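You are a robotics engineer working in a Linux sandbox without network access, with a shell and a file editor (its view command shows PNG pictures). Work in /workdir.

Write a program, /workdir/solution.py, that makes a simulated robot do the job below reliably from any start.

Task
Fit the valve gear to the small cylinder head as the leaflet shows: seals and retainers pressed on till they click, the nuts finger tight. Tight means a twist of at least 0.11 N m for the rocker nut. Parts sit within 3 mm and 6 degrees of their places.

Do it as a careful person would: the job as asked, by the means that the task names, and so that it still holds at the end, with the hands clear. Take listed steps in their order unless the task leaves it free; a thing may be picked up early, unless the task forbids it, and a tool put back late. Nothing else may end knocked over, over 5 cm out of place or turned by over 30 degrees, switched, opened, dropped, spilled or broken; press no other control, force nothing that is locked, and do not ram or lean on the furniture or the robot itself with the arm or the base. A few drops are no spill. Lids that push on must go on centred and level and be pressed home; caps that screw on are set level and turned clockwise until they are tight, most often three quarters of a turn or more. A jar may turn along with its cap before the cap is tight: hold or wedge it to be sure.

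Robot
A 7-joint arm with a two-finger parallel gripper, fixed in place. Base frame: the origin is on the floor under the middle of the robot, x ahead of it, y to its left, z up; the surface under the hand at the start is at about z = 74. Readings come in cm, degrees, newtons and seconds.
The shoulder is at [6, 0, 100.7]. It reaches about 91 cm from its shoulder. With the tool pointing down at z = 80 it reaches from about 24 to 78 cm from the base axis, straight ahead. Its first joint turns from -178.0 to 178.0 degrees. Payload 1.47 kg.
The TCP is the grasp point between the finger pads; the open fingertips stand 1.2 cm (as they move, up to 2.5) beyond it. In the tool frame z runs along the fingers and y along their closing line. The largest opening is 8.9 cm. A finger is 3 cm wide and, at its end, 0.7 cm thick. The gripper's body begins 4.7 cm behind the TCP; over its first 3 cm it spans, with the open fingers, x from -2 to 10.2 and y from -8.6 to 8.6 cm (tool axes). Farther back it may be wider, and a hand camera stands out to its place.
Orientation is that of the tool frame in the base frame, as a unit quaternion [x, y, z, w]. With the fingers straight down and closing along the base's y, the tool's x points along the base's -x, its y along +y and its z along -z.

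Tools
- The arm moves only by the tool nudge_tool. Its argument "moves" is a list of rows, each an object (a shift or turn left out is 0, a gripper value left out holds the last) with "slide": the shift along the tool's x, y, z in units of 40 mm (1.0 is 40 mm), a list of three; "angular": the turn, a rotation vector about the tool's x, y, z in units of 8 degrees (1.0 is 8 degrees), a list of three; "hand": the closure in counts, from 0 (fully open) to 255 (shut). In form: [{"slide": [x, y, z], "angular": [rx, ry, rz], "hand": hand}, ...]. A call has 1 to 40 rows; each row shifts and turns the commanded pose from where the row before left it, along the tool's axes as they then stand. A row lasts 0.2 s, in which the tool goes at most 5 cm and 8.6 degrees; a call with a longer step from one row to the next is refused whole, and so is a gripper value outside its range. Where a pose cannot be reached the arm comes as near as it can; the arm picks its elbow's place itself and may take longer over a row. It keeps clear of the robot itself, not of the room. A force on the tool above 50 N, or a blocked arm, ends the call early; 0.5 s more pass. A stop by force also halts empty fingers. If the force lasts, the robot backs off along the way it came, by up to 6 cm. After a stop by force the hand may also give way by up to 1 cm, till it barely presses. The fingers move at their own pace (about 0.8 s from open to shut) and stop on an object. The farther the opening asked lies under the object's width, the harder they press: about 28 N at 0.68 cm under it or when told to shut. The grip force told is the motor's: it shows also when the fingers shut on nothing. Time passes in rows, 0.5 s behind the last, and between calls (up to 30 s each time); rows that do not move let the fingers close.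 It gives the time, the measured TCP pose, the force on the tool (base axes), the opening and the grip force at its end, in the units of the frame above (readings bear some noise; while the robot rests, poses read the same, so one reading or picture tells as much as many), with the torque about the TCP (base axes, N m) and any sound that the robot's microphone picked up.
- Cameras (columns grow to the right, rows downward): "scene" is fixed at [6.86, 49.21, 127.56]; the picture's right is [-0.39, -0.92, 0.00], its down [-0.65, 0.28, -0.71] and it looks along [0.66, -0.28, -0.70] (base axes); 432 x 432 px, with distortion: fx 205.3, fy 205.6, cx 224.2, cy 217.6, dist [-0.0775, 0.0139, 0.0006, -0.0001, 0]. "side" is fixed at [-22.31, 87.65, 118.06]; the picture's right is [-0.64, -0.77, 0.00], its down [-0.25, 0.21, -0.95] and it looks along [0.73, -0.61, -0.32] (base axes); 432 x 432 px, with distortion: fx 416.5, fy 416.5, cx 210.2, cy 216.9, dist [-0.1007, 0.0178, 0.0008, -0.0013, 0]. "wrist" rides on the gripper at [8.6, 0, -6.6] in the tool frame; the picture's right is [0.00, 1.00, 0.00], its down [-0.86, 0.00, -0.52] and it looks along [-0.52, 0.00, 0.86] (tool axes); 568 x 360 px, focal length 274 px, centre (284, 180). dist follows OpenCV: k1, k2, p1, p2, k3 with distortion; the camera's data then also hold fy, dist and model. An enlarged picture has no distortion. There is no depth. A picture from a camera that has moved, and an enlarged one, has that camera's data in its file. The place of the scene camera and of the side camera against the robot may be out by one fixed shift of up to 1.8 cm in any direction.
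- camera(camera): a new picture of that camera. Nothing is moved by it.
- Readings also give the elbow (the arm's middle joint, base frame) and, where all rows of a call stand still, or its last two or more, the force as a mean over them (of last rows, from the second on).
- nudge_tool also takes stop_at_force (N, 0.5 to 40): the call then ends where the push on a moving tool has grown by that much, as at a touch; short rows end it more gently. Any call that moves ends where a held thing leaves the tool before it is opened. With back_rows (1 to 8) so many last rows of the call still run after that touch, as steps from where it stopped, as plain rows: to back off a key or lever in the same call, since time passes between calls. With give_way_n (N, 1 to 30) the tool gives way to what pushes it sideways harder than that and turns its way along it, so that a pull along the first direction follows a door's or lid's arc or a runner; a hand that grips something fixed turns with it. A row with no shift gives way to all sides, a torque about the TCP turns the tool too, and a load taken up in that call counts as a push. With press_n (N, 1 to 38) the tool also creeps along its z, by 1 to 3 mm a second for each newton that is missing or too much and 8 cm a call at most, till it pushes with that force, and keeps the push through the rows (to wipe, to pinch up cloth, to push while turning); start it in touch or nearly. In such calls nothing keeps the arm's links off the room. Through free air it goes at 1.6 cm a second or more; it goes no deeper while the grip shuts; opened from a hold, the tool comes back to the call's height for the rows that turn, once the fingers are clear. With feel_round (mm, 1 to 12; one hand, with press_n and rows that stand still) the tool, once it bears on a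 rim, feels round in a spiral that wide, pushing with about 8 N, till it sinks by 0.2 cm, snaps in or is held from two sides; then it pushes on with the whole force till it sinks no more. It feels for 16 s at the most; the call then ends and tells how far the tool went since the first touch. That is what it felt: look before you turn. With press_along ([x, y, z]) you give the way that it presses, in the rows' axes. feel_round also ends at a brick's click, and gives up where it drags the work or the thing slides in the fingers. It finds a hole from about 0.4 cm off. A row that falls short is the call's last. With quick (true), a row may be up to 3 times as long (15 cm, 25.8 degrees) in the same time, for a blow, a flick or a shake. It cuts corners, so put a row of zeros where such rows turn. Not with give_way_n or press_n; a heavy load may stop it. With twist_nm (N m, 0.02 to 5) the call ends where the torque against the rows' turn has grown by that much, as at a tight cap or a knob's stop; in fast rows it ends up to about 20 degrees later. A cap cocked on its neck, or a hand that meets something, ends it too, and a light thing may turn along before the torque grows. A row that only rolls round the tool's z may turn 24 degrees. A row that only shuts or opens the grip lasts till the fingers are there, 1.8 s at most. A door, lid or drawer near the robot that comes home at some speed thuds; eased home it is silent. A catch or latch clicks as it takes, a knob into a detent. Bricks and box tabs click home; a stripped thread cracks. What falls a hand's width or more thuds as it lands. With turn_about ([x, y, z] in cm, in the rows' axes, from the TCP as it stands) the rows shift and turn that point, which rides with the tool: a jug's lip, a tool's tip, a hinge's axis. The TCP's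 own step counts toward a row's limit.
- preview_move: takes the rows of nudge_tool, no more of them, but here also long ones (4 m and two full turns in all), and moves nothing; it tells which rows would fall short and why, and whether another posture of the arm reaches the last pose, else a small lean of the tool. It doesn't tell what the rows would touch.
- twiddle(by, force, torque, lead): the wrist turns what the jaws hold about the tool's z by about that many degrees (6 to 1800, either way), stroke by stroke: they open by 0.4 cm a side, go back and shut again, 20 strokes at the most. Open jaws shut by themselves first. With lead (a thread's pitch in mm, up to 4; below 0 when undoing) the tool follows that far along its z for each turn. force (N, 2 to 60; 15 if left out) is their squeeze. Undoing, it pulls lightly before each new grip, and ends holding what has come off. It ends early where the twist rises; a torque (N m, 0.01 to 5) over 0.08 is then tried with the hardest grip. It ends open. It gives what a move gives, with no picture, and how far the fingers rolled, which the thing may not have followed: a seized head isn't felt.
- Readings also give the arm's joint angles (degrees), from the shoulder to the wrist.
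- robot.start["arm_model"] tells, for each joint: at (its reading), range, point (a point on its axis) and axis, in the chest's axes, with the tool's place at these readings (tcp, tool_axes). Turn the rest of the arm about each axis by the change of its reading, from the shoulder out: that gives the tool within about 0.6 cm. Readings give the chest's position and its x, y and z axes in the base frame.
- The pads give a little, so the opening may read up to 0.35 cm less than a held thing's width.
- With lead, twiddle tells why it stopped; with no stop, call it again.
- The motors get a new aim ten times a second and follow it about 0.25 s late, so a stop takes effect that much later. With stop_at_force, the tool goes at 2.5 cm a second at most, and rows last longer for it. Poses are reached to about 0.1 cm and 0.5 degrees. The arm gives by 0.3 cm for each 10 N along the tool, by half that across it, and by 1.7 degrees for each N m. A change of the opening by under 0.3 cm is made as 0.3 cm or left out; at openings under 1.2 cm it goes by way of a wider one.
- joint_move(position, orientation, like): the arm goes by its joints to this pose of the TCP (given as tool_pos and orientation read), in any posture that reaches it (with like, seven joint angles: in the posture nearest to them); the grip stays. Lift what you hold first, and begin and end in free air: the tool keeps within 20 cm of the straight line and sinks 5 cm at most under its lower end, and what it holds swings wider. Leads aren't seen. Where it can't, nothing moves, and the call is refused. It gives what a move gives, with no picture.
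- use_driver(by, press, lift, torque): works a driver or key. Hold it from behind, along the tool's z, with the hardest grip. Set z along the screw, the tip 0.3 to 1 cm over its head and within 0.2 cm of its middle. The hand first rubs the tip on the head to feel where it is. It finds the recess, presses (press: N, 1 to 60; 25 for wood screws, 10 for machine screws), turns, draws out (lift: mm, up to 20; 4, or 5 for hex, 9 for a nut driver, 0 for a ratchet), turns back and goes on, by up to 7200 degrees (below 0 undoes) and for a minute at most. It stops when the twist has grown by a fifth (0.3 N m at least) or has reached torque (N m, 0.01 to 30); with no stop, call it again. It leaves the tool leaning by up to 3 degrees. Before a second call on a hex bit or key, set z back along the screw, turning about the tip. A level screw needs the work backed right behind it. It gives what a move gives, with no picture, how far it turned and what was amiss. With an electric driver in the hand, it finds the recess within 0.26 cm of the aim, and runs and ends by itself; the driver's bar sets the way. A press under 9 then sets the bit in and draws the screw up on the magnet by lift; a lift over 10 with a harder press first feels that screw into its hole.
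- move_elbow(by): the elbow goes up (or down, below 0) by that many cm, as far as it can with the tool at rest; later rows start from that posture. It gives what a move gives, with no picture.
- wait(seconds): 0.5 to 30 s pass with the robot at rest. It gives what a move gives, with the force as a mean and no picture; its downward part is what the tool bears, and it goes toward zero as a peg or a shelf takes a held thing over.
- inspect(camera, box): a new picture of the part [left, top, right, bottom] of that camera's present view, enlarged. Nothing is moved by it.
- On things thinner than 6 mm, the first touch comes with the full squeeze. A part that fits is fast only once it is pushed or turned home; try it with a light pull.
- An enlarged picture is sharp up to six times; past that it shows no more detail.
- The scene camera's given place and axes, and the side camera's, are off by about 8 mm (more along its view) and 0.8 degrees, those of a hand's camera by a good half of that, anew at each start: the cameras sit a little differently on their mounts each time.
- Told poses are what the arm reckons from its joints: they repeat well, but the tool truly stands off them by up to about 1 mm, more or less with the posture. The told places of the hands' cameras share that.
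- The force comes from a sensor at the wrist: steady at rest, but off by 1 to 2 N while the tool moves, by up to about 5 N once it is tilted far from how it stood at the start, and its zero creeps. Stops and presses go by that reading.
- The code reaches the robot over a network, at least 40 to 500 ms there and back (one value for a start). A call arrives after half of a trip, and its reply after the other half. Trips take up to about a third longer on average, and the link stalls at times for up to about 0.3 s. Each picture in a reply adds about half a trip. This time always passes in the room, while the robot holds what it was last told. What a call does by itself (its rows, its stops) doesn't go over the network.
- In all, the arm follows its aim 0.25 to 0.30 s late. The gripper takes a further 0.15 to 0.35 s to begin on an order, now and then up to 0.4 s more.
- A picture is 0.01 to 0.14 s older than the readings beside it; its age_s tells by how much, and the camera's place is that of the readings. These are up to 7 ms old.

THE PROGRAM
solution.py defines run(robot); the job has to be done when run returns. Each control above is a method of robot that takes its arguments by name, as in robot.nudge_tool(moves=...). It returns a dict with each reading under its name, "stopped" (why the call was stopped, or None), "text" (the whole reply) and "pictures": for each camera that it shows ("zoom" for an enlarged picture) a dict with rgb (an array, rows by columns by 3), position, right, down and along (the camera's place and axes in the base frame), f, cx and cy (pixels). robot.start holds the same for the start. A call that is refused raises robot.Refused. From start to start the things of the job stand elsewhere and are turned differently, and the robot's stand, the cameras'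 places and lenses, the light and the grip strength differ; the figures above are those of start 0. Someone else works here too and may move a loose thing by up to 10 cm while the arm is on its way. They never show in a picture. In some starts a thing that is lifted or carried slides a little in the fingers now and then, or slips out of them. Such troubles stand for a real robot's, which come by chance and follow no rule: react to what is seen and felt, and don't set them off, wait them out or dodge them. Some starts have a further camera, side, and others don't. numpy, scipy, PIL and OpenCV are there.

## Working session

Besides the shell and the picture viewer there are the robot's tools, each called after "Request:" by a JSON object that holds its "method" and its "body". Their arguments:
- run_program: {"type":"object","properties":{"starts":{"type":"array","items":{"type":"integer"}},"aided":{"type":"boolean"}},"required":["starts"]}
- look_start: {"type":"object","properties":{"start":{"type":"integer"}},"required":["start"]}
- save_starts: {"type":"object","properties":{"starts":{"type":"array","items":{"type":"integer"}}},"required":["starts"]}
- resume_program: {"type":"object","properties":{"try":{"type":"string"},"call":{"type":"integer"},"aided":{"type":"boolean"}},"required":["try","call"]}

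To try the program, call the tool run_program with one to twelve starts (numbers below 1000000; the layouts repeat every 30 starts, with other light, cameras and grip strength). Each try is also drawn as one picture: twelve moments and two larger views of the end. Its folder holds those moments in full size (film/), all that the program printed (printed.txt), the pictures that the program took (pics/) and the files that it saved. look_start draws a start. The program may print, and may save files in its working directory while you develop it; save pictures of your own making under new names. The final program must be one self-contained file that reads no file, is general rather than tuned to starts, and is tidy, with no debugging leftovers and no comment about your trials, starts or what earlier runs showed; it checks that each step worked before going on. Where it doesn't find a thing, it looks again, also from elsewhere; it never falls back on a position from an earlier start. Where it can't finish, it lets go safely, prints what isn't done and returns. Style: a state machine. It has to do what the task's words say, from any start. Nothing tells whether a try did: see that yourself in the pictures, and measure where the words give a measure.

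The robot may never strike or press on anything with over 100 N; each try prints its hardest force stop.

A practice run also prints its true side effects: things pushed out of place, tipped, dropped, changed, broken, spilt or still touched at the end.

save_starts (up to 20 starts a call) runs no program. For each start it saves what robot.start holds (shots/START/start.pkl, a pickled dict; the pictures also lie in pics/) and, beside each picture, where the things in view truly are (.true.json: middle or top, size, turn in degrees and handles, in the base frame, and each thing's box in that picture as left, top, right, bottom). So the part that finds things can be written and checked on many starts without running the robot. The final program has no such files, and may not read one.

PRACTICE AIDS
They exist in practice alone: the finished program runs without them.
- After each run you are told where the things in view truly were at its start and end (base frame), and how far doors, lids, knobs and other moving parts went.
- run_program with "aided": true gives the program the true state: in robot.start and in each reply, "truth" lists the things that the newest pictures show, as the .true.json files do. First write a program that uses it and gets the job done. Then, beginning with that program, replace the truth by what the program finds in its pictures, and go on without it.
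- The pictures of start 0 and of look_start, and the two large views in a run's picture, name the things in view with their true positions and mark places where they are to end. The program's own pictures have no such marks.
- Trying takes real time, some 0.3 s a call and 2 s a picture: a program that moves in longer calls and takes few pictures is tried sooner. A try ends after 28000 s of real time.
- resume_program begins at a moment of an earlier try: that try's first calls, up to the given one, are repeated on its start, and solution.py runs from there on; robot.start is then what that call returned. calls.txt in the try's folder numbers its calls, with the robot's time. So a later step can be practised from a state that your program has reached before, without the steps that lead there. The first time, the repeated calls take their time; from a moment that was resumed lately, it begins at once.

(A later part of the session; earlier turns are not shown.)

Request:
{"method": "run_program", "body": {"starts": [202,214,218,219,222,224,227,228,229,234,236,237], "aided": true}}

```text
start 202: the program ran to its end; ended at 2207 s after 892 calls; force stops 0; side effects: none; picture: runs/032_start202/film.png
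truly, at the start (base frame, cm): checking spring middle [31.4, 61.8, 76.2], turned -92.0 degrees; rocker arm middle [33.6, 30.3, 74.8], turned -165.0 degrees; checking spring middle [11.0, 49.1, 76.2], turned -80.0 degrees; rocker arm middle [72.4, 41.5, 74.8], turned -171.0 degrees; checking spring middle [28.5, 40.1, 76.2], turned -56.0 degrees; rocker arm middle [67.9, 2.4, 74.8], turned 34.0 degrees; checking spring middle [15.7, 44.2, 76.2], turned -133.0 degrees; rocker arm middle [76.6, 11.2, 74.8], turned 144.0 degrees; stem seal middle [30.9, 69.3, 74.7], turned 33.0 degrees; spring retainer middle [13.4, 64.4, 75.8], turned -45.0 degrees; rocker nut middle [62.9, 20.1, 75.6], turned -39.0 degrees; stem seal middle [23.1, 41.1, 74.7], turned -81.0 degrees; spring retainer middle [17.2, 60.6, 75.8], turned -45.0 degrees; rocker nut middle [57.6, 26.9, 75.6], turned 92.0 degrees; stem seal middle [20.2, 67.7, 75.5], turned 161.0 degrees; spring retainer middle [21.0, 56.8, 75.8], turned -45.0 degrees
truly, at the end (base frame, cm): checking spring middle [34.3, 46.5, 82.8], turned -121.0 degrees; rocker arm middle [48.9, 36.6, 86.6], turned -44.0 degrees; checking spring middle [38.4, 42.5, 82.8], turned 176.0 degrees; rocker arm middle [44.8, 40.7, 86.6], turned -45.0 degrees; checking spring middle [46.7, 34.3, 82.8], turned -86.0 degrees; rocker arm middle [40.7, 44.8, 86.6], turned -44.0 degrees; checking spring middle [42.6, 38.4, 82.8], turned -163.0 degrees; rocker arm middle [36.5, 48.8, 86.6], turned -44.0 degrees; stem seal middle [46.7, 34.3, 82.3], turned 5.0 degrees; spring retainer middle [34.3, 46.5, 85.1], turned -90.0 degrees; rocker nut middle [36.9, 49.2, 88.4], turned -65.0 degrees; stem seal middle [42.5, 38.4, 82.3], turned -64.0 degrees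; spring retainer middle [38.4, 42.4, 85.1], turned -104.0 degrees; rocker nut middle [45.2, 41.1, 88.4], turned -64.0 degrees; stem seal middle [38.4, 42.4, 82.3], turned 135.0 degrees; spring retainer middle [42.5, 38.4, 85.1], turned -105.0 degrees
The valve gear is fitted.
END left 0 calls 890 pics 129 t 2205.9

start 214: the program ran to its end; ended at 1979 s after 897 calls; force stops 0; side effects: none; picture: runs/032_start214/film.png
truly, at the start (base frame, cm): checking spring middle [53.6, 17.1, 76.2], turned -12.0 degrees; rocker arm middle [48.5, -15.1, 75.3], turned -94.0 degrees; checking spring middle [78.6, 26.8, 76.2], turned -65.0 degrees; rocker arm middle [63.3, -43.8, 74.8], turned -61.0 degrees; checking spring middle [56.6, 27.5, 77.0], turned 46.0 degrees; rocker arm middle [71.6, -24.0, 75.3], turned 101.0 degrees; checking spring middle [52.3, 0.0, 76.2], turned 147.0 degrees; rocker arm middle [56.2, -45.3, 74.8], turned 169.0 degrees; stem seal middle [49.4, 22.5, 74.7], turned -1.0 degrees; spring retainer middle [61.1, 45.0, 75.8], turned -89.0 degrees; rocker nut middle [48.8, 4.4, 74.8], turned 69.0 degrees; stem seal middle [48.0, 34.3, 74.7], turned 29.0 degrees; spring retainer middle [61.2, 39.6, 75.8], turned -89.0 degrees; rocker nut middle [80.9, -32.9, 74.8], turned -42.0 degrees; stem seal middle [48.2, 44.7, 74.7], turned 162.0 degrees; spring retainer middle [61.3, 34.2, 75.8], turned -89.0 degrees
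truly, at the end (base frame, cm): checking spring middle [62.4, -3.7, 82.8], turned -23.0 degrees; rocker arm middle [65.6, -3.7, 86.6], turned -90.0 degrees; checking spring middle [62.4, 7.9, 82.8], turned -74.0 degrees; rocker arm middle [65.6, 7.9, 86.6], turned -90.0 degrees; checking spring middle [62.4, 2.1, 82.8], turned 16.0 degrees; rocker arm middle [65.6, 2.1, 86.6], turned -90.0 degrees; checking spring middle [62.4, 13.7, 82.8], turned -168.0 degrees; rocker arm middle [65.6, 13.7, 86.6], turned -90.0 degrees; stem seal middle [62.4, -3.7, 82.3], turned -29.0 degrees; spring retainer middle [62.4, 13.7, 85.1], turned -134.0 degrees; rocker nut middle [66.2, -3.7, 88.4], turned 76.0 degrees; stem seal middle [62.4, 2.1, 82.3], turned -15.0 degrees; spring retainer middle [62.4, 7.9, 85.1], turned -135.0 degrees; rocker nut middle [66.2, 13.7, 88.4], turned 71.0 degrees; stem seal middle [62.4, 7.9, 82.3], turned 133.0 degrees; spring retainer middle [62.4, 2.1, 85.1], turned -135.0 degrees
The valve gear is fitted.
END left 0 calls 895 pics 126 t 1979.0

start 218: the program ran to its end; ended at 2189 s after 1020 calls; force stops 0; side effects: none; picture: runs/032_start218/film.png
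truly, at the start (base frame, cm): checking spring middle [-0.4, 54.5, 76.2], turned 1.0 degrees; rocker arm middle [63.7, 28.3, 74.8], turned 91.0 degrees; checking spring middle [27.8, 71.1, 76.2], turned 88.0 degrees; rocker arm middle [80.1, 13.5, 74.8], turned -141.0 degrees; checking spring middle [2.4, 58.7, 76.2], turned -42.0 degrees; rocker arm middle [73.7, 5.8, 74.8], turned -174.0 degrees; checking spring middle [33.7, 25.6, 76.2], turned 19.0 degrees; rocker arm middle [64.5, -7.1, 74.8], turned 105.0 degrees; stem seal middle [16.7, 73.0, 74.7], turned -115.0 degrees; spring retainer middle [13.4, 57.3, 75.8], turned -45.0 degrees; rocker nut middle [45.5, 9.8, 74.8], turned 29.0 degrees; stem seal middle [22.5, 32.7, 74.7], turned -145.0 degrees; spring retainer middle [17.2, 53.5, 75.8], turned -45.0 degrees; rocker nut middle [36.7, 19.8, 74.8], turned -27.0 degrees; spring retainer middle [21.0, 49.7, 75.8], turned -45.0 degrees; rocker nut middle [70.5, 22.2, 74.8], turned 34.0 degrees
truly, at the end (base frame, cm): checking spring middle [34.5, 39.7, 82.8], turned -44.0 degrees; rocker arm middle [49.0, 29.6, 86.6], turned -45.0 degrees; checking spring middle [42.6, 31.5, 82.8], turned 59.0 degrees; rocker arm middle [40.8, 37.8, 86.6], turned -45.0 degrees; checking spring middle [38.6, 35.6, 82.8], turned -87.0 degrees; rocker arm middle [44.9, 33.7, 86.6], turned -45.0 degrees; checking spring middle [46.7, 27.4, 82.8], turned 49.0 degrees; rocker arm middle [36.7, 41.9, 86.6], turned -45.0 degrees; stem seal middle [34.4, 39.6, 82.3], turned -11.0 degrees; spring retainer middle [34.4, 39.6, 85.1], turned -91.0 degrees; rocker nut middle [41.2, 38.2, 88.4], turned -61.0 degrees; stem seal middle [42.6, 31.4, 82.3], turned -159.0 degrees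; spring retainer middle [38.5, 35.5, 85.1], turned -105.0 degrees; rocker nut middle [49.4, 30.0, 88.4], turned -64.0 degrees; spring retainer middle [42.6, 31.4, 85.1], turned -58.0 degrees; rocker nut middle [37.1, 42.3, 88.4], turned -123.0 degrees
Setback: the rocker arm has slipped.
The valve gear is fitted.
END left 0 calls 1020 pics 155 t 2189.1

start 219: the program ran to its end; ended at 2067 s after 1101 calls; force stops 0; side effects: twin nut0 on the floor; picture: runs/032_start219/film.png
truly, at the start (base frame, cm): checking spring middle [42.9, -34.1, 77.0], turned -48.0 degrees; rocker arm middle [8.0, -48.1, 74.8], turned 122.0 degrees; checking spring middle [47.2, -11.4, 76.2], turned -76.0 degrees; rocker arm middle [-5.5, -74.4, 75.6], turned 16.0 degrees; checking spring middle [55.5, -43.7, 76.2], turned 38.0 degrees; rocker arm middle [8.3, -62.7, 75.6], turned 20.0 degrees; checking spring middle [32.5, -30.5, 77.0], turned -40.0 degrees; rocker arm middle [-14.4, -67.0, 74.8], turned 114.0 degrees; stem seal middle [13.1, -40.4, 74.7], turned 125.0 degrees; spring retainer middle [46.7, -24.0, 75.8], turned -135.0 degrees; rocker nut middle [9.9, -54.9, 74.8], turned 156.0 degrees; stem seal middle [30.2, -22.0, 74.7], turned -9.0 degrees; spring retainer middle [42.9, -27.8, 75.8], turned -135.0 degrees; rocker nut middle [17.4, -70.3, 74.8], turned -47.0 degrees; stem seal middle [46.4, -46.4, 74.7], turned 2.0 degrees; spring retainer middle [39.1, -31.6, 75.8], turned -135.0 degrees
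truly, at the end (base frame, cm): checking spring middle [20.9, -53.2, 82.8], turned -49.0 degrees; rocker arm middle [19.0, -59.6, 86.6], turned -135.0 degrees; checking spring middle [29.1, -45.0, 82.8], turned -106.0 degrees; rocker arm middle [27.2, -51.3, 86.6], turned -135.0 degrees; checking spring middle [25.0, -49.2, 82.8], turned 38.0 degrees; rocker arm middle [23.1, -55.5, 86.6], turned -135.0 degrees; checking spring middle [16.8, -57.3, 82.8], turned -40.0 degrees; rocker arm middle [31.3, -47.3, 86.6], turned -135.0 degrees; stem seal middle [16.8, -57.3, 82.3], turned 153.0 degrees; spring retainer middle [29.1, -45.0, 85.1], turned -146.0 degrees; rocker nut middle [23.6, -39.2, 0.8], turned 161.0 degrees; stem seal middle [25.0, -49.1, 82.3], turned -8.0 degrees; spring retainer middle [25.0, -49.1, 85.1], turned -135.0 degrees; rocker nut middle [23.5, -55.9, 88.4], turned 85.0 degrees; stem seal middle [20.9, -53.2, 82.3], turned 1.0 degrees; spring retainer middle [20.9, -53.2, 85.1], turned -136.0 degrees
Setback: the rocker arm has slipped.
Setback: the nut has slipped.
Setback: the nut has slipped.
Stopped, as no nut was found. Not done: nut 4.
END left 1 calls 1085 pics 217 t 2066.3

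start 222: the program ran to its end; ended at 1913 s after 850 calls; force stops 0; side effects: none; picture: runs/032_start222/film.png
truly, at the start (base frame, cm): checking spring middle [34.5, 65.4, 76.2], turned 104.0 degrees; rocker arm middle [82.7, 14.5, 74.8], turned -49.0 degrees; checking spring middle [13.0, 47.5, 76.2], turned -48.0 degrees; rocker arm middle [75.5, 21.9, 74.8], turned 100.0 degrees; checking spring middle [16.1, 53.3, 76.2], turned -153.0 degrees; rocker arm middle [69.4, -10.5, 74.8], turned 29.0 degrees; checking spring middle [21.3, 37.5, 76.2], turned 116.0 degrees; rocker arm middle [54.5, 9.9, 74.8], turned 21.0 degrees; stem seal middle [27.4, 60.2, 74.7], turned -158.0 degrees; spring retainer middle [27.5, 50.3, 75.8], turned -45.0 degrees; rocker nut middle [62.5, -3.3, 74.8], turned -180.0 degrees; stem seal middle [52.9, 49.3, 74.7], turned 103.0 degrees; spring retainer middle [31.3, 46.5, 75.8], turned -45.0 degrees; rocker nut middle [80.2, 3.4, 75.6], turned -49.0 degrees; stem seal middle [25.3, 46.0, 75.5], turned -90.0 degrees; spring retainer middle [35.2, 42.6, 75.8], turned -45.0 degrees
truly, at the end (base frame, cm): checking spring middle [48.6, 32.6, 82.8], turned 89.0 degrees; rocker arm middle [55.0, 30.7, 86.6], turned -45.0 degrees; checking spring middle [56.8, 24.4, 82.8], turned -78.0 degrees; rocker arm middle [59.0, 26.7, 86.6], turned -46.0 degrees; checking spring middle [52.7, 28.5, 82.8], turned 178.0 degrees; rocker arm middle [50.9, 34.9, 86.6], turned -45.0 degrees; checking spring middle [60.9, 20.3, 82.8], turned 86.0 degrees; rocker arm middle [63.1, 22.5, 86.6], turned -45.0 degrees; stem seal middle [48.6, 32.6, 82.3], turned 174.0 degrees; spring retainer middle [48.6, 32.6,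 85.1], turned -60.0 degrees; rocker nut middle [55.4, 31.2, 88.4], turned -63.0 degrees; stem seal middle [56.8, 24.4, 82.3], turned 69.0 degrees; spring retainer middle [52.7, 28.5, 85.1], turned -46.0 degrees; rocker nut middle [59.5, 27.1, 88.4], turned -65.0 degrees; stem seal middle [52.7, 28.5, 82.3], turned -105.0 degrees; spring retainer middle [56.8, 24.4, 85.1], turned -45.0 degrees
The valve gear is fitted.
END left 0 calls 850 pics 121 t 1912.2

start 224: the program ran to its end; ended at 2133 s after 921 calls; force stops 0; side effects: none; picture: runs/032_start224/film.png
truly, at the start (base frame, cm): checking spring middle [3.0, 59.7, 76.2], turned -148.0 degrees; rocker arm middle [35.2, 24.2, 74.8], turned 123.0 degrees; checking spring middle [22.6, 54.6, 77.0], turned 57.0 degrees; rocker arm middle [57.1, 19.9, 75.6], turned 125.0 degrees; checking spring middle [23.9, 29.4, 76.2], turned 49.0 degrees; rocker arm middle [64.4, -6.6, 74.8], turned -113.0 degrees; checking spring middle [10.9, 40.6, 76.2], turned 15.0 degrees; rocker arm middle [70.8, 5.3, 75.2], turned -113.0 degrees; stem seal middle [33.2, 56.1, 74.7], turned -22.0 degrees; spring retainer middle [13.4, 57.3, 75.8], turned -45.0 degrees; rocker nut middle [65.2, 25.7, 74.8], turned 9.0 degrees; stem seal middle [16.8, 48.4, 75.5], turned 160.0 degrees; spring retainer middle [17.2, 53.5, 75.8], turned -45.0 degrees; rocker nut middle [49.8, 41.0, 74.8], turned -136.0 degrees; stem seal middle [29.8, 58.3, 74.7], turned -121.0 degrees; spring retainer middle [21.0, 49.7, 75.8], turned -45.0 degrees
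truly, at the end (base frame, cm): checking spring middle [38.5, 35.6, 82.8], turned 167.0 degrees; rocker arm middle [49.0, 29.6, 86.6], turned -44.0 degrees; checking spring middle [42.7, 31.5, 82.8], turned 29.0 degrees; rocker arm middle [44.9, 33.7, 86.6], turned -45.0 degrees; checking spring middle [34.4, 39.7, 82.8], turned -41.0 degrees; rocker arm middle [36.7, 41.9, 86.6], turned -45.0 degrees; checking spring middle [46.8, 27.3, 82.8], turned -29.0 degrees; rocker arm middle [40.8, 37.8, 86.6], turned -45.0 degrees; stem seal middle [34.4, 39.7, 82.3], turned 44.0 degrees; spring retainer middle [34.4, 39.7, 85.1], turned -90.0 degrees; rocker nut middle [41.2, 38.2, 88.4], turned -57.0 degrees; stem seal middle [38.5, 35.6, 82.3], turned 129.0 degrees; spring retainer middle [38.5, 35.6, 85.1], turned -106.0 degrees; rocker nut middle [37.1, 42.3, 88.4], turned -64.0 degrees; stem seal middle [42.6, 31.5, 82.3], turned -150.0 degrees; spring retainer middle [42.6, 31.5, 85.1], turned -44.0 degrees
The valve gear is fitted.
END left 0 calls 919 pics 133 t 2132.2

start 227: the program ran to its end; ended at 2055 s after 824 calls; force stops 0; side effects: none; picture: runs/032_start227/film.png
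truly, at the start (base frame, cm): checking spring middle [62.7, 50.9, 76.2], turned -99.0 degrees; rocker arm middle [44.9, 2.3, 74.8], turned -116.0 degrees; checking spring middle [59.6, 29.6, 77.0], turned 34.0 degrees; rocker arm middle [70.6, -16.7, 74.8], turned 14.0 degrees; checking spring middle [44.9, 22.4, 76.2], turned -65.0 degrees; rocker arm middle [61.4, -14.1, 75.7], turned -25.0 degrees; checking spring middle [48.5, 12.0, 76.2], turned 88.0 degrees; rocker arm middle [74.7, -26.2, 74.8], turned 33.0 degrees; stem seal middle [49.2, 40.0, 75.5], turned 78.0 degrees; spring retainer middle [55.0, 46.1, 75.8], turned -90.0 degrees; rocker nut middle [44.6, -38.2, 74.8], turned -8.0 degrees; stem seal middle [72.5, 47.1, 74.7], turned -123.0 degrees; spring retainer middle [55.0, 40.7, 75.8], turned -90.0 degrees; rocker nut middle [41.6, -24.7, 74.8], turned 160.0 degrees; stem seal middle [48.6, 55.7, 74.7], turned 82.0 degrees; spring retainer middle [55.0, 35.3, 75.8], turned -90.0 degrees
truly, at the end (base frame, cm): checking spring middle [57.4, 12.9, 82.8], turned -151.0 degrees; rocker arm middle [60.6, 1.3, 86.6], turned -90.0 degrees; checking spring middle [57.5, 1.3, 82.8], turned 4.0 degrees; rocker arm middle [60.6, 12.9, 86.6], turned -90.0 degrees; checking spring middle [57.4, 18.7, 82.8], turned -94.0 degrees; rocker arm middle [60.6, 7.1, 86.6], turned -90.0 degrees; checking spring middle [57.5, 7.1, 82.8], turned 133.0 degrees; rocker arm middle [60.6, 18.8, 86.6], turned -90.0 degrees; stem seal middle [57.4, 18.7, 82.3], turned 77.0 degrees; spring retainer middle [57.4, 18.7, 85.1], turned -135.0 degrees; rocker nut middle [61.2, 18.7, 88.4], turned 10.0 degrees; spring retainer middle [57.4, 12.9, 85.1], turned -135.0 degrees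; rocker nut middle [61.2, 7.1, 88.4], turned 11.0 degrees; stem seal middle [57.4, 12.9, 82.3], turned 37.0 degrees; spring retainer middle [57.4, 7.1, 85.1], turned -135.0 degrees; rocker nut middle [61.2, 12.9, 88.4], turned 72.0 degrees
The valve gear is fitted.
END left 0 calls 824 pics 116 t 2054.2

start 228: the program ran to its end; ended at 1827 s after 817 calls; force stops 0; side effects: none; picture: runs/032_start228/film.png
truly, at the start (base frame, cm): checking spring middle [42.5, 26.1, 76.2], turned 177.0 degrees; rocker arm middle [42.7, -26.4, 74.8], turned 162.0 degrees; checking spring middle [49.4, 22.0, 76.2], turned 164.0 degrees; rocker arm middle [43.2, -8.1, 74.8], turned 180.0 degrees; checking spring middle [43.7, 10.1, 76.2], turned -15.0 degrees; rocker arm middle [50.6, -34.5, 74.8], turned 75.0 degrees; checking spring middle [73.3, 17.7, 76.2], turned -78.0 degrees; rocker arm middle [58.0, -12.2, 75.6], turned 15.0 degrees; stem seal middle [49.8, 33.6, 75.5], turned -143.0 degrees; spring retainer middle [55.0, 46.1, 75.8], turned -90.0 degrees; rocker nut middle [56.9, -20.4, 75.6], turned 41.0 degrees; stem seal middle [68.4, 27.3, 74.7], turned 61.0 degrees; spring retainer middle [55.0, 40.7, 75.8], turned -90.0 degrees; rocker nut middle [68.8, -27.7, 74.8], turned 109.0 degrees; stem seal middle [49.2, 11.7, 74.7], turned -109.0 degrees; spring retainer middle [55.0, 35.3, 75.8], turned -90.0 degrees
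truly, at the end (base frame, cm): checking spring middle [57.3, 18.7, 82.8], turned 148.0 degrees; rocker arm middle [60.5, 12.9, 86.6], turned -90.0 degrees; checking spring middle [57.4, 1.3, 82.8], turned 149.0 degrees; rocker arm middle [60.5, 7.1, 86.6], turned -90.0 degrees; checking spring middle [57.4, 7.1, 82.8], turned -30.0 degrees; rocker arm middle [60.5, 18.7, 86.6], turned -90.0 degrees; checking spring middle [57.4, 12.9, 82.8], turned -107.0 degrees; rocker arm middle [60.5, 1.3, 86.6], turned -90.0 degrees; stem seal middle [57.3, 18.7, 82.3], turned -161.0 degrees; spring retainer middle [57.3, 18.7, 85.1], turned -135.0 degrees; rocker nut middle [61.1, 7.1, 88.4], turned 72.0 degrees; stem seal middle [57.3, 12.9, 82.3], turned 31.0 degrees; spring retainer middle [57.3, 12.9, 85.1], turned -135.0 degrees; rocker nut middle [61.1, 12.9, 88.4], turned 76.0 degrees; stem seal middle [57.3, 7.1, 82.3], turned 85.0 degrees; spring retainer middle [57.3, 7.1, 85.1], turned -135.0 degrees
The valve gear is fitted.
END left 0 calls 817 pics 117 t 1826.8

start 229: the program ran to its end; ended at 2327 s after 1135 calls; force stops 0; side effects: none; picture: runs/032_start229/film.png
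truly, at the start (base frame, cm): checking spring middle [17.0, 43.9, 76.2], turned -107.0 degrees; rocker arm middle [65.3, 37.8, 74.8], turned 106.0 degrees; checking spring middle [15.5, 79.4, 76.2], turned 35.0 degrees; rocker arm middle [61.9, 9.6, 75.6], turned 85.0 degrees; checking spring middle [14.3, 55.2, 77.0], turned -81.0 degrees; rocker arm middle [64.7, 27.4, 75.3], turned -42.0 degrees; checking spring middle [21.4, 40.0, 76.2], turned 122.0 degrees; rocker arm middle [77.6, 28.4, 74.8], turned -119.0 degrees; stem seal middle [19.9, 66.1, 75.5], turned -46.0 degrees; spring retainer middle [13.4, 64.4, 75.8], turned -45.0 degrees; rocker nut middle [47.1, 12.8, 74.8], turned -79.0 degrees; stem seal middle [33.1, 61.7, 74.7], turned -156.0 degrees; spring retainer middle [17.2, 60.6, 75.8], turned -45.0 degrees; rocker nut middle [28.3, 32.8, 74.8], turned -159.0 degrees; stem seal middle [39.3, 20.5, 74.7], turned -147.0 degrees; spring retainer middle [21.0, 56.8, 75.8], turned -45.0 degrees
truly, at the end (base frame, cm): checking spring middle [42.7, 38.6, 82.8], turned -137.0 degrees; rocker arm middle [49.0, 36.7, 86.6], turned -45.0 degrees; checking spring middle [34.4, 46.8, 82.8], turned 2.0 degrees; rocker arm middle [40.8, 44.9, 86.6], turned -45.0 degrees; checking spring middle [38.6, 42.7, 82.8], turned -111.0 degrees; rocker arm middle [44.9, 40.8, 86.6], turned -45.0 degrees; checking spring middle [46.8, 34.5, 82.8], turned 92.0 degrees; rocker arm middle [36.7, 49.0, 86.6], turned -45.0 degrees; stem seal middle [46.7, 34.4, 82.3], turned -47.0 degrees; spring retainer middle [34.4, 46.7, 85.1], turned -89.0 degrees; rocker nut middle [41.2, 45.3, 88.4], turned -2.0 degrees; stem seal middle [38.5, 42.6, 82.3], turned 177.0 degrees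; spring retainer middle [38.5, 42.6, 85.1], turned -105.0 degrees; rocker nut middle [49.4, 37.1, 88.4], turned 180.0 degrees; stem seal middle [42.6, 38.5, 82.3], turned -132.0 degrees; spring retainer middle [42.6, 38.5, 85.1], turned -105.0 degrees
Setback: the spring has slipped.
Setback: the spring has slipped.
Setback: the rocker arm has slipped.
Setback: the rocker arm has slipped.
The valve gear is fitted.
END left 0 calls 1135 pics 195 t 2327.0

start 234: the program ran to its end; ended at 2125 s after 930 calls; force stops 0; side effects: none; picture: runs/032_start234/film.png
truly, at the start (base frame, cm): checking spring middle [34.7, 53.8, 76.2], turned -133.0 degrees; rocker arm middle [63.4, 2.0, 75.6], turned -97.0 degrees; checking spring middle [41.2, 17.0, 76.2], turned -113.0 degrees; rocker arm middle [54.5, 6.2, 74.8], turned -134.0 degrees; checking spring middle [42.9, 47.3, 76.2], turned 122.0 degrees; rocker arm middle [91.3, -13.5, 74.8], turned -10.0 degrees; checking spring middle [24.3, 29.2, 76.2], turned 91.0 degrees; rocker arm middle [82.8, 13.8, 74.8], turned 6.0 degrees; stem seal middle [22.2, 50.9, 74.7], turned 59.0 degrees; spring retainer middle [27.5, 43.2, 75.8], turned -45.0 degrees; rocker nut middle [79.3, -18.7, 74.8], turned 66.0 degrees; stem seal middle [18.7, 32.3, 74.7], turned 61.0 degrees; spring retainer middle [31.3, 39.4, 75.8], turned -45.0 degrees; rocker nut middle [63.3, -10.5, 74.8], turned 113.0 degrees; stem seal middle [54.2, 40.9, 74.7], turned 160.0 degrees; spring retainer middle [35.1, 35.6, 75.8], turned -45.0 degrees
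truly, at the end (base frame, cm): checking spring middle [48.5, 25.5, 82.8], turned -149.0 degrees; rocker arm middle [59.0, 19.5, 86.6], turned -45.0 degrees; checking spring middle [60.8, 13.2, 82.8], turned -98.0 degrees; rocker arm middle [63.0, 15.4, 86.6], turned -45.0 degrees; checking spring middle [56.7, 17.2, 82.8], turned 121.0 degrees; rocker arm middle [50.8, 27.7, 86.6], turned -45.0 degrees; checking spring middle [52.6, 21.4, 82.8], turned 76.0 degrees; rocker arm middle [54.9, 23.6, 86.6], turned -45.0 degrees; stem seal middle [48.5, 25.5, 82.3], turned 28.0 degrees; spring retainer middle [48.5, 25.5, 85.1], turned -61.0 degrees; rocker nut middle [51.2, 28.2, 88.4], turned -64.0 degrees; stem seal middle [52.6, 21.4, 82.3], turned 30.0 degrees; spring retainer middle [52.6, 21.4, 85.1], turned -45.0 degrees; rocker nut middle [55.3, 24.0, 88.4], turned 56.0 degrees; stem seal middle [56.7, 17.3, 82.3], turned -172.0 degrees; spring retainer middle [56.7, 17.3, 85.1], turned -45.0 degrees
Setback: the rocker arm has slipped.
The valve gear is fitted.
END left 0 calls 930 pics 146 t 2124.6

start 236: the program ran to its end; ended at 1993 s after 914 calls; force stops 0; side effects: none; picture: runs/032_start236/film.png
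truly, at the start (base frame, cm): checking spring middle [67.0, 49.6, 76.2], turned 14.0 degrees; rocker arm middle [43.5, -2.6, 74.8], turned 164.0 degrees; checking spring middle [39.2, 29.9, 76.2], turned -122.0 degrees; rocker arm middle [39.0, -17.0, 74.8], turned -124.0 degrees; checking spring middle [34.9, 17.2, 76.2], turned -104.0 degrees; rocker arm middle [38.0, -32.3, 74.8], turned 50.0 degrees; checking spring middle [48.0, 52.6, 76.2], turned 61.0 degrees; rocker arm middle [50.9, -14.2, 75.6], turned 151.0 degrees; stem seal middle [44.0, 16.2, 74.7], turned 49.0 degrees; spring retainer middle [50.0, 41.1, 75.8], turned -90.0 degrees; rocker nut middle [61.6, -12.9, 75.6], turned 19.0 degrees; stem seal middle [41.0, 8.6, 74.7], turned 171.0 degrees; spring retainer middle [50.0, 35.7, 75.8], turned -90.0 degrees; rocker nut middle [48.0, -43.1, 74.8], turned 109.0 degrees; stem seal middle [59.4, 20.6, 74.7], turned -71.0 degrees; spring retainer middle [50.0, 30.3, 75.8], turned -90.0 degrees
truly, at the end (base frame, cm): checking spring middle [52.3, 2.1, 82.8], turned -26.0 degrees; rocker arm middle [55.6, -3.7, 86.6], turned -90.0 degrees; checking spring middle [52.4, -3.7, 82.8], turned -166.0 degrees; rocker arm middle [55.5, 7.9, 86.6], turned -90.0 degrees; checking spring middle [52.3, 13.7, 82.8], turned 151.0 degrees; rocker arm middle [55.5, 13.7, 86.6], turned -90.0 degrees; checking spring middle [52.4, 7.9, 82.8], turned 16.0 degrees; rocker arm middle [55.6, 2.1, 86.6], turned -90.0 degrees; stem seal middle [52.4, -3.7, 82.3], turned 47.0 degrees; spring retainer middle [52.3, 13.7, 85.1], turned -135.0 degrees; rocker nut middle [56.2, -3.7, 88.4], turned 135.0 degrees; stem seal middle [52.3, 2.1, 82.3], turned 158.0 degrees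; spring retainer middle [52.3, 7.9, 85.1], turned -150.0 degrees; rocker nut middle [56.1, 13.7, 88.4], turned 10.0 degrees; spring retainer middle [52.3, 2.1, 85.1], turned -150.0 degrees; rocker nut middle [56.1, 7.9, 88.4], turned 70.0 degrees
Setback: the nut has slipped.
The valve gear is fitted.
END left 0 calls 908 pics 135 t 1992.9

start 237: the program ran to its end; ended at 2157 s after 914 calls; force stops 0; side effects: none; picture: runs/032_start237/film.png
truly, at the start (base frame, cm): checking spring middle [45.9, 47.2, 76.2], turned -25.0 degrees; rocker arm middle [58.7, 14.5, 74.8], turned 89.0 degrees; checking spring middle [42.6, 57.7, 77.0], turned -46.0 degrees; rocker arm middle [23.3, 10.1, 75.2], turned 74.0 degrees; checking spring middle [23.6, 47.5, 76.2], turned -123.0 degrees; rocker arm middle [42.7, 4.2, 75.6], turned -6.0 degrees; checking spring middle [28.9, 39.6, 76.2], turned 9.0 degrees; rocker arm middle [41.8, -18.3, 74.8], turned -141.0 degrees; stem seal middle [48.4, 61.2, 74.7], turned -176.0 degrees; spring retainer middle [35.0, 66.1, 75.8], turned -90.0 degrees; rocker nut middle [51.2, 1.0, 74.8], turned -41.0 degrees; stem seal middle [51.1, 73.4, 74.7], turned 143.0 degrees; spring retainer middle [35.0, 60.7, 75.8], turned -90.0 degrees; rocker nut middle [25.5, -14.9, 74.8], turned 1.0 degrees; stem seal middle [22.1, 55.2, 74.7], turned -136.0 degrees; spring retainer middle [35.0, 55.3, 75.8], turned -90.0 degrees
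truly, at the end (base frame, cm): checking spring middle [37.4, 27.1, 82.8], turned -71.0 degrees; rocker arm middle [40.6, 21.4, 86.6], turned -90.0 degrees; checking spring middle [37.4, 38.8, 82.8], turned -106.0 degrees; rocker arm middle [40.6, 27.2, 86.6], turned -90.0 degrees; checking spring middle [37.3, 32.9, 82.8], turned 162.0 degrees; rocker arm middle [40.6, 33.0, 86.6], turned -90.0 degrees; checking spring middle [37.4, 21.3, 82.8], turned -21.0 degrees; rocker arm middle [40.5, 38.8, 86.6], turned -90.0 degrees; stem seal middle [37.4, 38.7, 82.3], turned 132.0 degrees; spring retainer middle [37.4, 38.7, 85.1], turned -144.0 degrees; rocker nut middle [41.2, 32.9, 88.4], turned -47.0 degrees; stem seal middle [37.4, 32.9, 82.3], turned 88.0 degrees; spring retainer middle [37.4, 32.9, 85.1], turned -150.0 degrees; rocker nut middle [41.2, 38.7, 88.4], turned 134.0 degrees; stem seal middle [37.3, 27.1, 82.3], turned -151.0 degrees; spring retainer middle [37.3, 27.1, 85.1], turned -149.0 degrees
The valve gear is fitted.
END left 0 calls 912 pics 130 t 2155.9
```

```bash
cd /workdir && grep -n -B16 -A3 "SETBACK.*nut" runs/032_start219/log.txt | cut -c1-230; cat t_slips.py
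```

```text
907-== examine c755 step18 visits1
908-    part nut/side at[ -9.05 -11.79  -0.  ] yaw76 mf0.18 tr0
909-    c756 t1507.7 joint p[-13.49  -7.87  15.17] w2.92 F[0.0, 0.1, 0.3] {'dq': 0}
910-    pic111 half7.0
911-    sees nut/side at[ -9.11 -11.86  -0.01] yaw77 mf0.08 tr0
912-    plan tilt35 yaw74 r55 w2.0 side op3.3 held[-0.62  1.    2.34] -> [11.12 20.31 -3.51] tilt35
913-== pick c758 step18 visits2
914-    c759 t1511.0 nudge{'hand': 3.3} p[-13.5   -7.85  15.16] w3.31 F[0.4, 0.4, 0.1] 
915-    c760 t1514.3 joint p[ -9.87 -12.3    5.52] w3.31 F[1.0, 0.1, 0.5] {'dq': 1}
916-    c761 t1515.2 nudge p[ -9.87 -12.27   5.52] w3.31 F[0.8, -0.1, 0.5] 
917-    c762 t1519.6 nudge{'stop_at_force': 6.0} p[ -9.85 -12.24  -3.58] w3.31 F[1.0, 0.2, 0.4] 
918-    c763 t1521.2 nudge{'hand': 0.0} p[ -9.85 -12.26  -3.56] w2.02 F[0.9, 0.5, 0.6] 
919-    c764 t1522.7 nudge p[ -9.91 -12.31   5.51] w2.02 F[1.0, 0.1, 0.3] 
920-== set_down c764 step18 visits3
921-    c765 t1523.9 joint p[ -9.92 -12.3   14.51] w2.02 F[0.6, 0.2, 0.5] {'dq': 0}
922-    c766 t1526.5 joint p[-9.77  9.74 12.13] w0.0 F[0.5, 0.2, 0.6] {'heard': 'thud', 'stop': 'the held thing left the tool; the commanded pose is now the measured one', 'dq': 1}
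923:  SETBACK Setback: the nut has slipped.
924-== recover c766 step18 visits4
925-    c767 t1528.2 wait{'seconds': 1.0} p[-9.76  9.73 12.13] w0.0 F[0.6, 0.2, 0.2] {'heard': 'thud, thud'}
926-    c768 t1529.8 nudge{'hand': 3.3} p[-9.76  9.73 12.13] w3.28 F[0.5, 0.3, 0.3] 
--
954-    part nut/side at[-15.45 -25.39  -0.  ] yaw55 mf0.12 tr0
955-    c801 t1568.9 joint p[-18.89 -20.69  15.17] w3.28 F[-0.1, 0.3, -0.1] {'dq': 3}
956-    pic124 half7.0
957-    sees nut/side at[-15.45 -25.44  -0.  ] yaw58 mf0.06 tr0
958-    plan tilt0 yaw68 r61 w2.0 side op3.3 held[0.   1.   2.81] -> [12.   20.24 -2.96] tilt0
959-== pick c803 step18 visits9
960-    c804 t1571.6 nudge{'hand': 3.3} p[-18.82 -20.66  15.22] w3.28 F[0.0, 0.2, 0.3] 
961-    c805 t1574.0 joint p[-15.39 -25.52   6.08] w3.28 F[0.3, 0.1, 0.5] {'dq': 0}
962-    pic125 half3.0
963-    c808 t1576.7 nudge p[-15.39 -25.49   6.11] w3.28 F[0.4, -0.3, 0.4] 
964-    c809 t1581.1 nudge{'stop_at_force': 6.0} p[-15.41 -25.48  -2.92] w3.28 F[0.7, 0.0, 0.3] 
965-    c810 t1582.7 nudge{'hand': 0.0} p[-15.4  -25.47  -2.91] w2.02 F[0.3, -0.2, 1.0] 
966-    c811 t1584.0 nudge p[-15.41 -25.41   5.95] w2.02 F[0.6, 0.6, -0.4] 
967-== set_down c811 step18 visits10
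968-    c812 t1585.4 joint p[-15.39 -25.32  14.44] w2.02 F[0.4, -0.2, 0.2] {'dq': 1}
969-    c813 t1587.0 joint p[-8.34 -9.12 14.53] w0.0 F[0.1, -0.3, 0.1] {'heard': 'thud', 'stop': 'the held thing left the tool; the commanded pose is now the measured one', 'dq': 1}
970:  SETBACK Setback: the nut has slipped.
971-== recover c813 step18 visits11
972-    c815 t1590.5 nudge{'hand': 3.3} p[-8.33 -9.13 14.5 ] w3.28 F[0.5, -0.3, 0.2] 
973-    c816 t1591.9 nudge{'stop_at_force': 15} p[-8.33 -9.15 15.85] w3.28 F[0.4, -0.2, 0.5] 
import sys,re,glob,collections
rows=[]
for d in sorted(glob.glob('runs/02[1-9]_*')+glob.glob('runs/03*')):
    try: lines=open(d+'/log.txt').read().split('\n')
    except: continue
    plan=None; n=0; out=[]; state=''; part=''; lifted=None
    for i,l in enumerate(lines):
        if l.startswith('== '): state=l.split()[1]
        if l.startswith('    part '): part=l.split(' at')[0].strip()[5:]
        if l.startswith('    plan '): plan=l.split()[1]
        if state=='pick' and "'hand': 0.0" in l:
            n+=1; t0=float(re.search(r' t([\d.]+) ',l).group(1)); rows.append([d,part,plan,0]); done=False
        m=re.search(r' t([\d.]+) .* w0\.0 ',l)
        if m and rows and rows[-1][0]==d and not done and "'hand'" not in l and state in('pick','bring','set_down','thread'):
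            done=True; rows[-1][3]=1; out.append(f"#{n} {part} {plan} {state} +{float(m.group(1))-t0:.0f}s")
    print(d[5:],n,'picks;',' | '.join(out))
c=collections.Counter((r[2]!='tilt0',r[3]) for r in rows); print(c)
```

```bash
cd /workdir && ls && cat build.sh && wc -l src/*.py && diff -rq src src_032
```

```text
ba.py
ba2.py
build.sh
cal0.pkl
cals.pkl
cp.py
devlib.py
dk_parts.pkl
dv.py
ed.py
exp.py
final_031.py
fv.py
gba.py
gba2.py
gba3.py
gobs.pkl
grid.py
layouts.pkl
lg.sh
mk_layouts.py
montage.py
mp.py
ov.py
ov2.py
pics
runs
rv.py
shots
sim.py
sm.py
solution.py
src
src_022
src_023
src_026
src_028
src_029
src_030
src_031
src_032
start0
stats.py
stats2.py
sv.py
t_carry.py
t_cen.py
t_chroma.py
t_close.py
t_close2.py
t_closefit.py
t_cmp.py
t_cmp2.py
t_cover.py
t_dbg.py
t_dead.py
t_deck.py
t_dims.py
t_dk0.py
t_dk1.py
t_dk2.py
t_dk3.py
t_dk4.py
t_edge.py
t_f30.py
t_f31.py
t_f32.py
t_f33.py
t_head.py
t_j6.py
t_leaf.py
t_leaf2.py
t_list.py
t_masks.py
t_mv.py
t_noway.py
t_off.py
t_off2.py
t_one.py
t_ortho.py
t_ph.py
t_plan.py
t_ref.py
t_reg.py
t_resurv.py
t_scene.py
t_side.py
t_slips.py
t_spr.py
t_surv.py
t_v.py
t_wall.py
tb.py
v
x_drop.py
x_post.py
#!/bin/bash
# build.sh [final | dev [extra.py]]
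cd /workdir
python3 - "$@" <<'P'
import sys,glob,ast
s='\n\n\n'.join(open(f).read().strip('\n') for f in sorted(glob.glob('src/m[0-6]_*.py')))+'\n'
if sys.argv[1]!='final': s+=open('src/dbg.py').read()+''.join(open(f).read() for f in sys.argv[2:])
ast.parse(s); open('solution.py','w').write(s); print(s.count('\n'),'lines')
P
   44 src/collect.py
   91 src/dbg.py
  110 src/m0_base.py
  140 src/m1_arm.py
  195 src/m2_head.py
  305 src/m3_parts.py
  210 src/m4_scene.py
  333 src/m5_plan.py
  495 src/m6_job.py
   52 src/x.py
 1975 total
```

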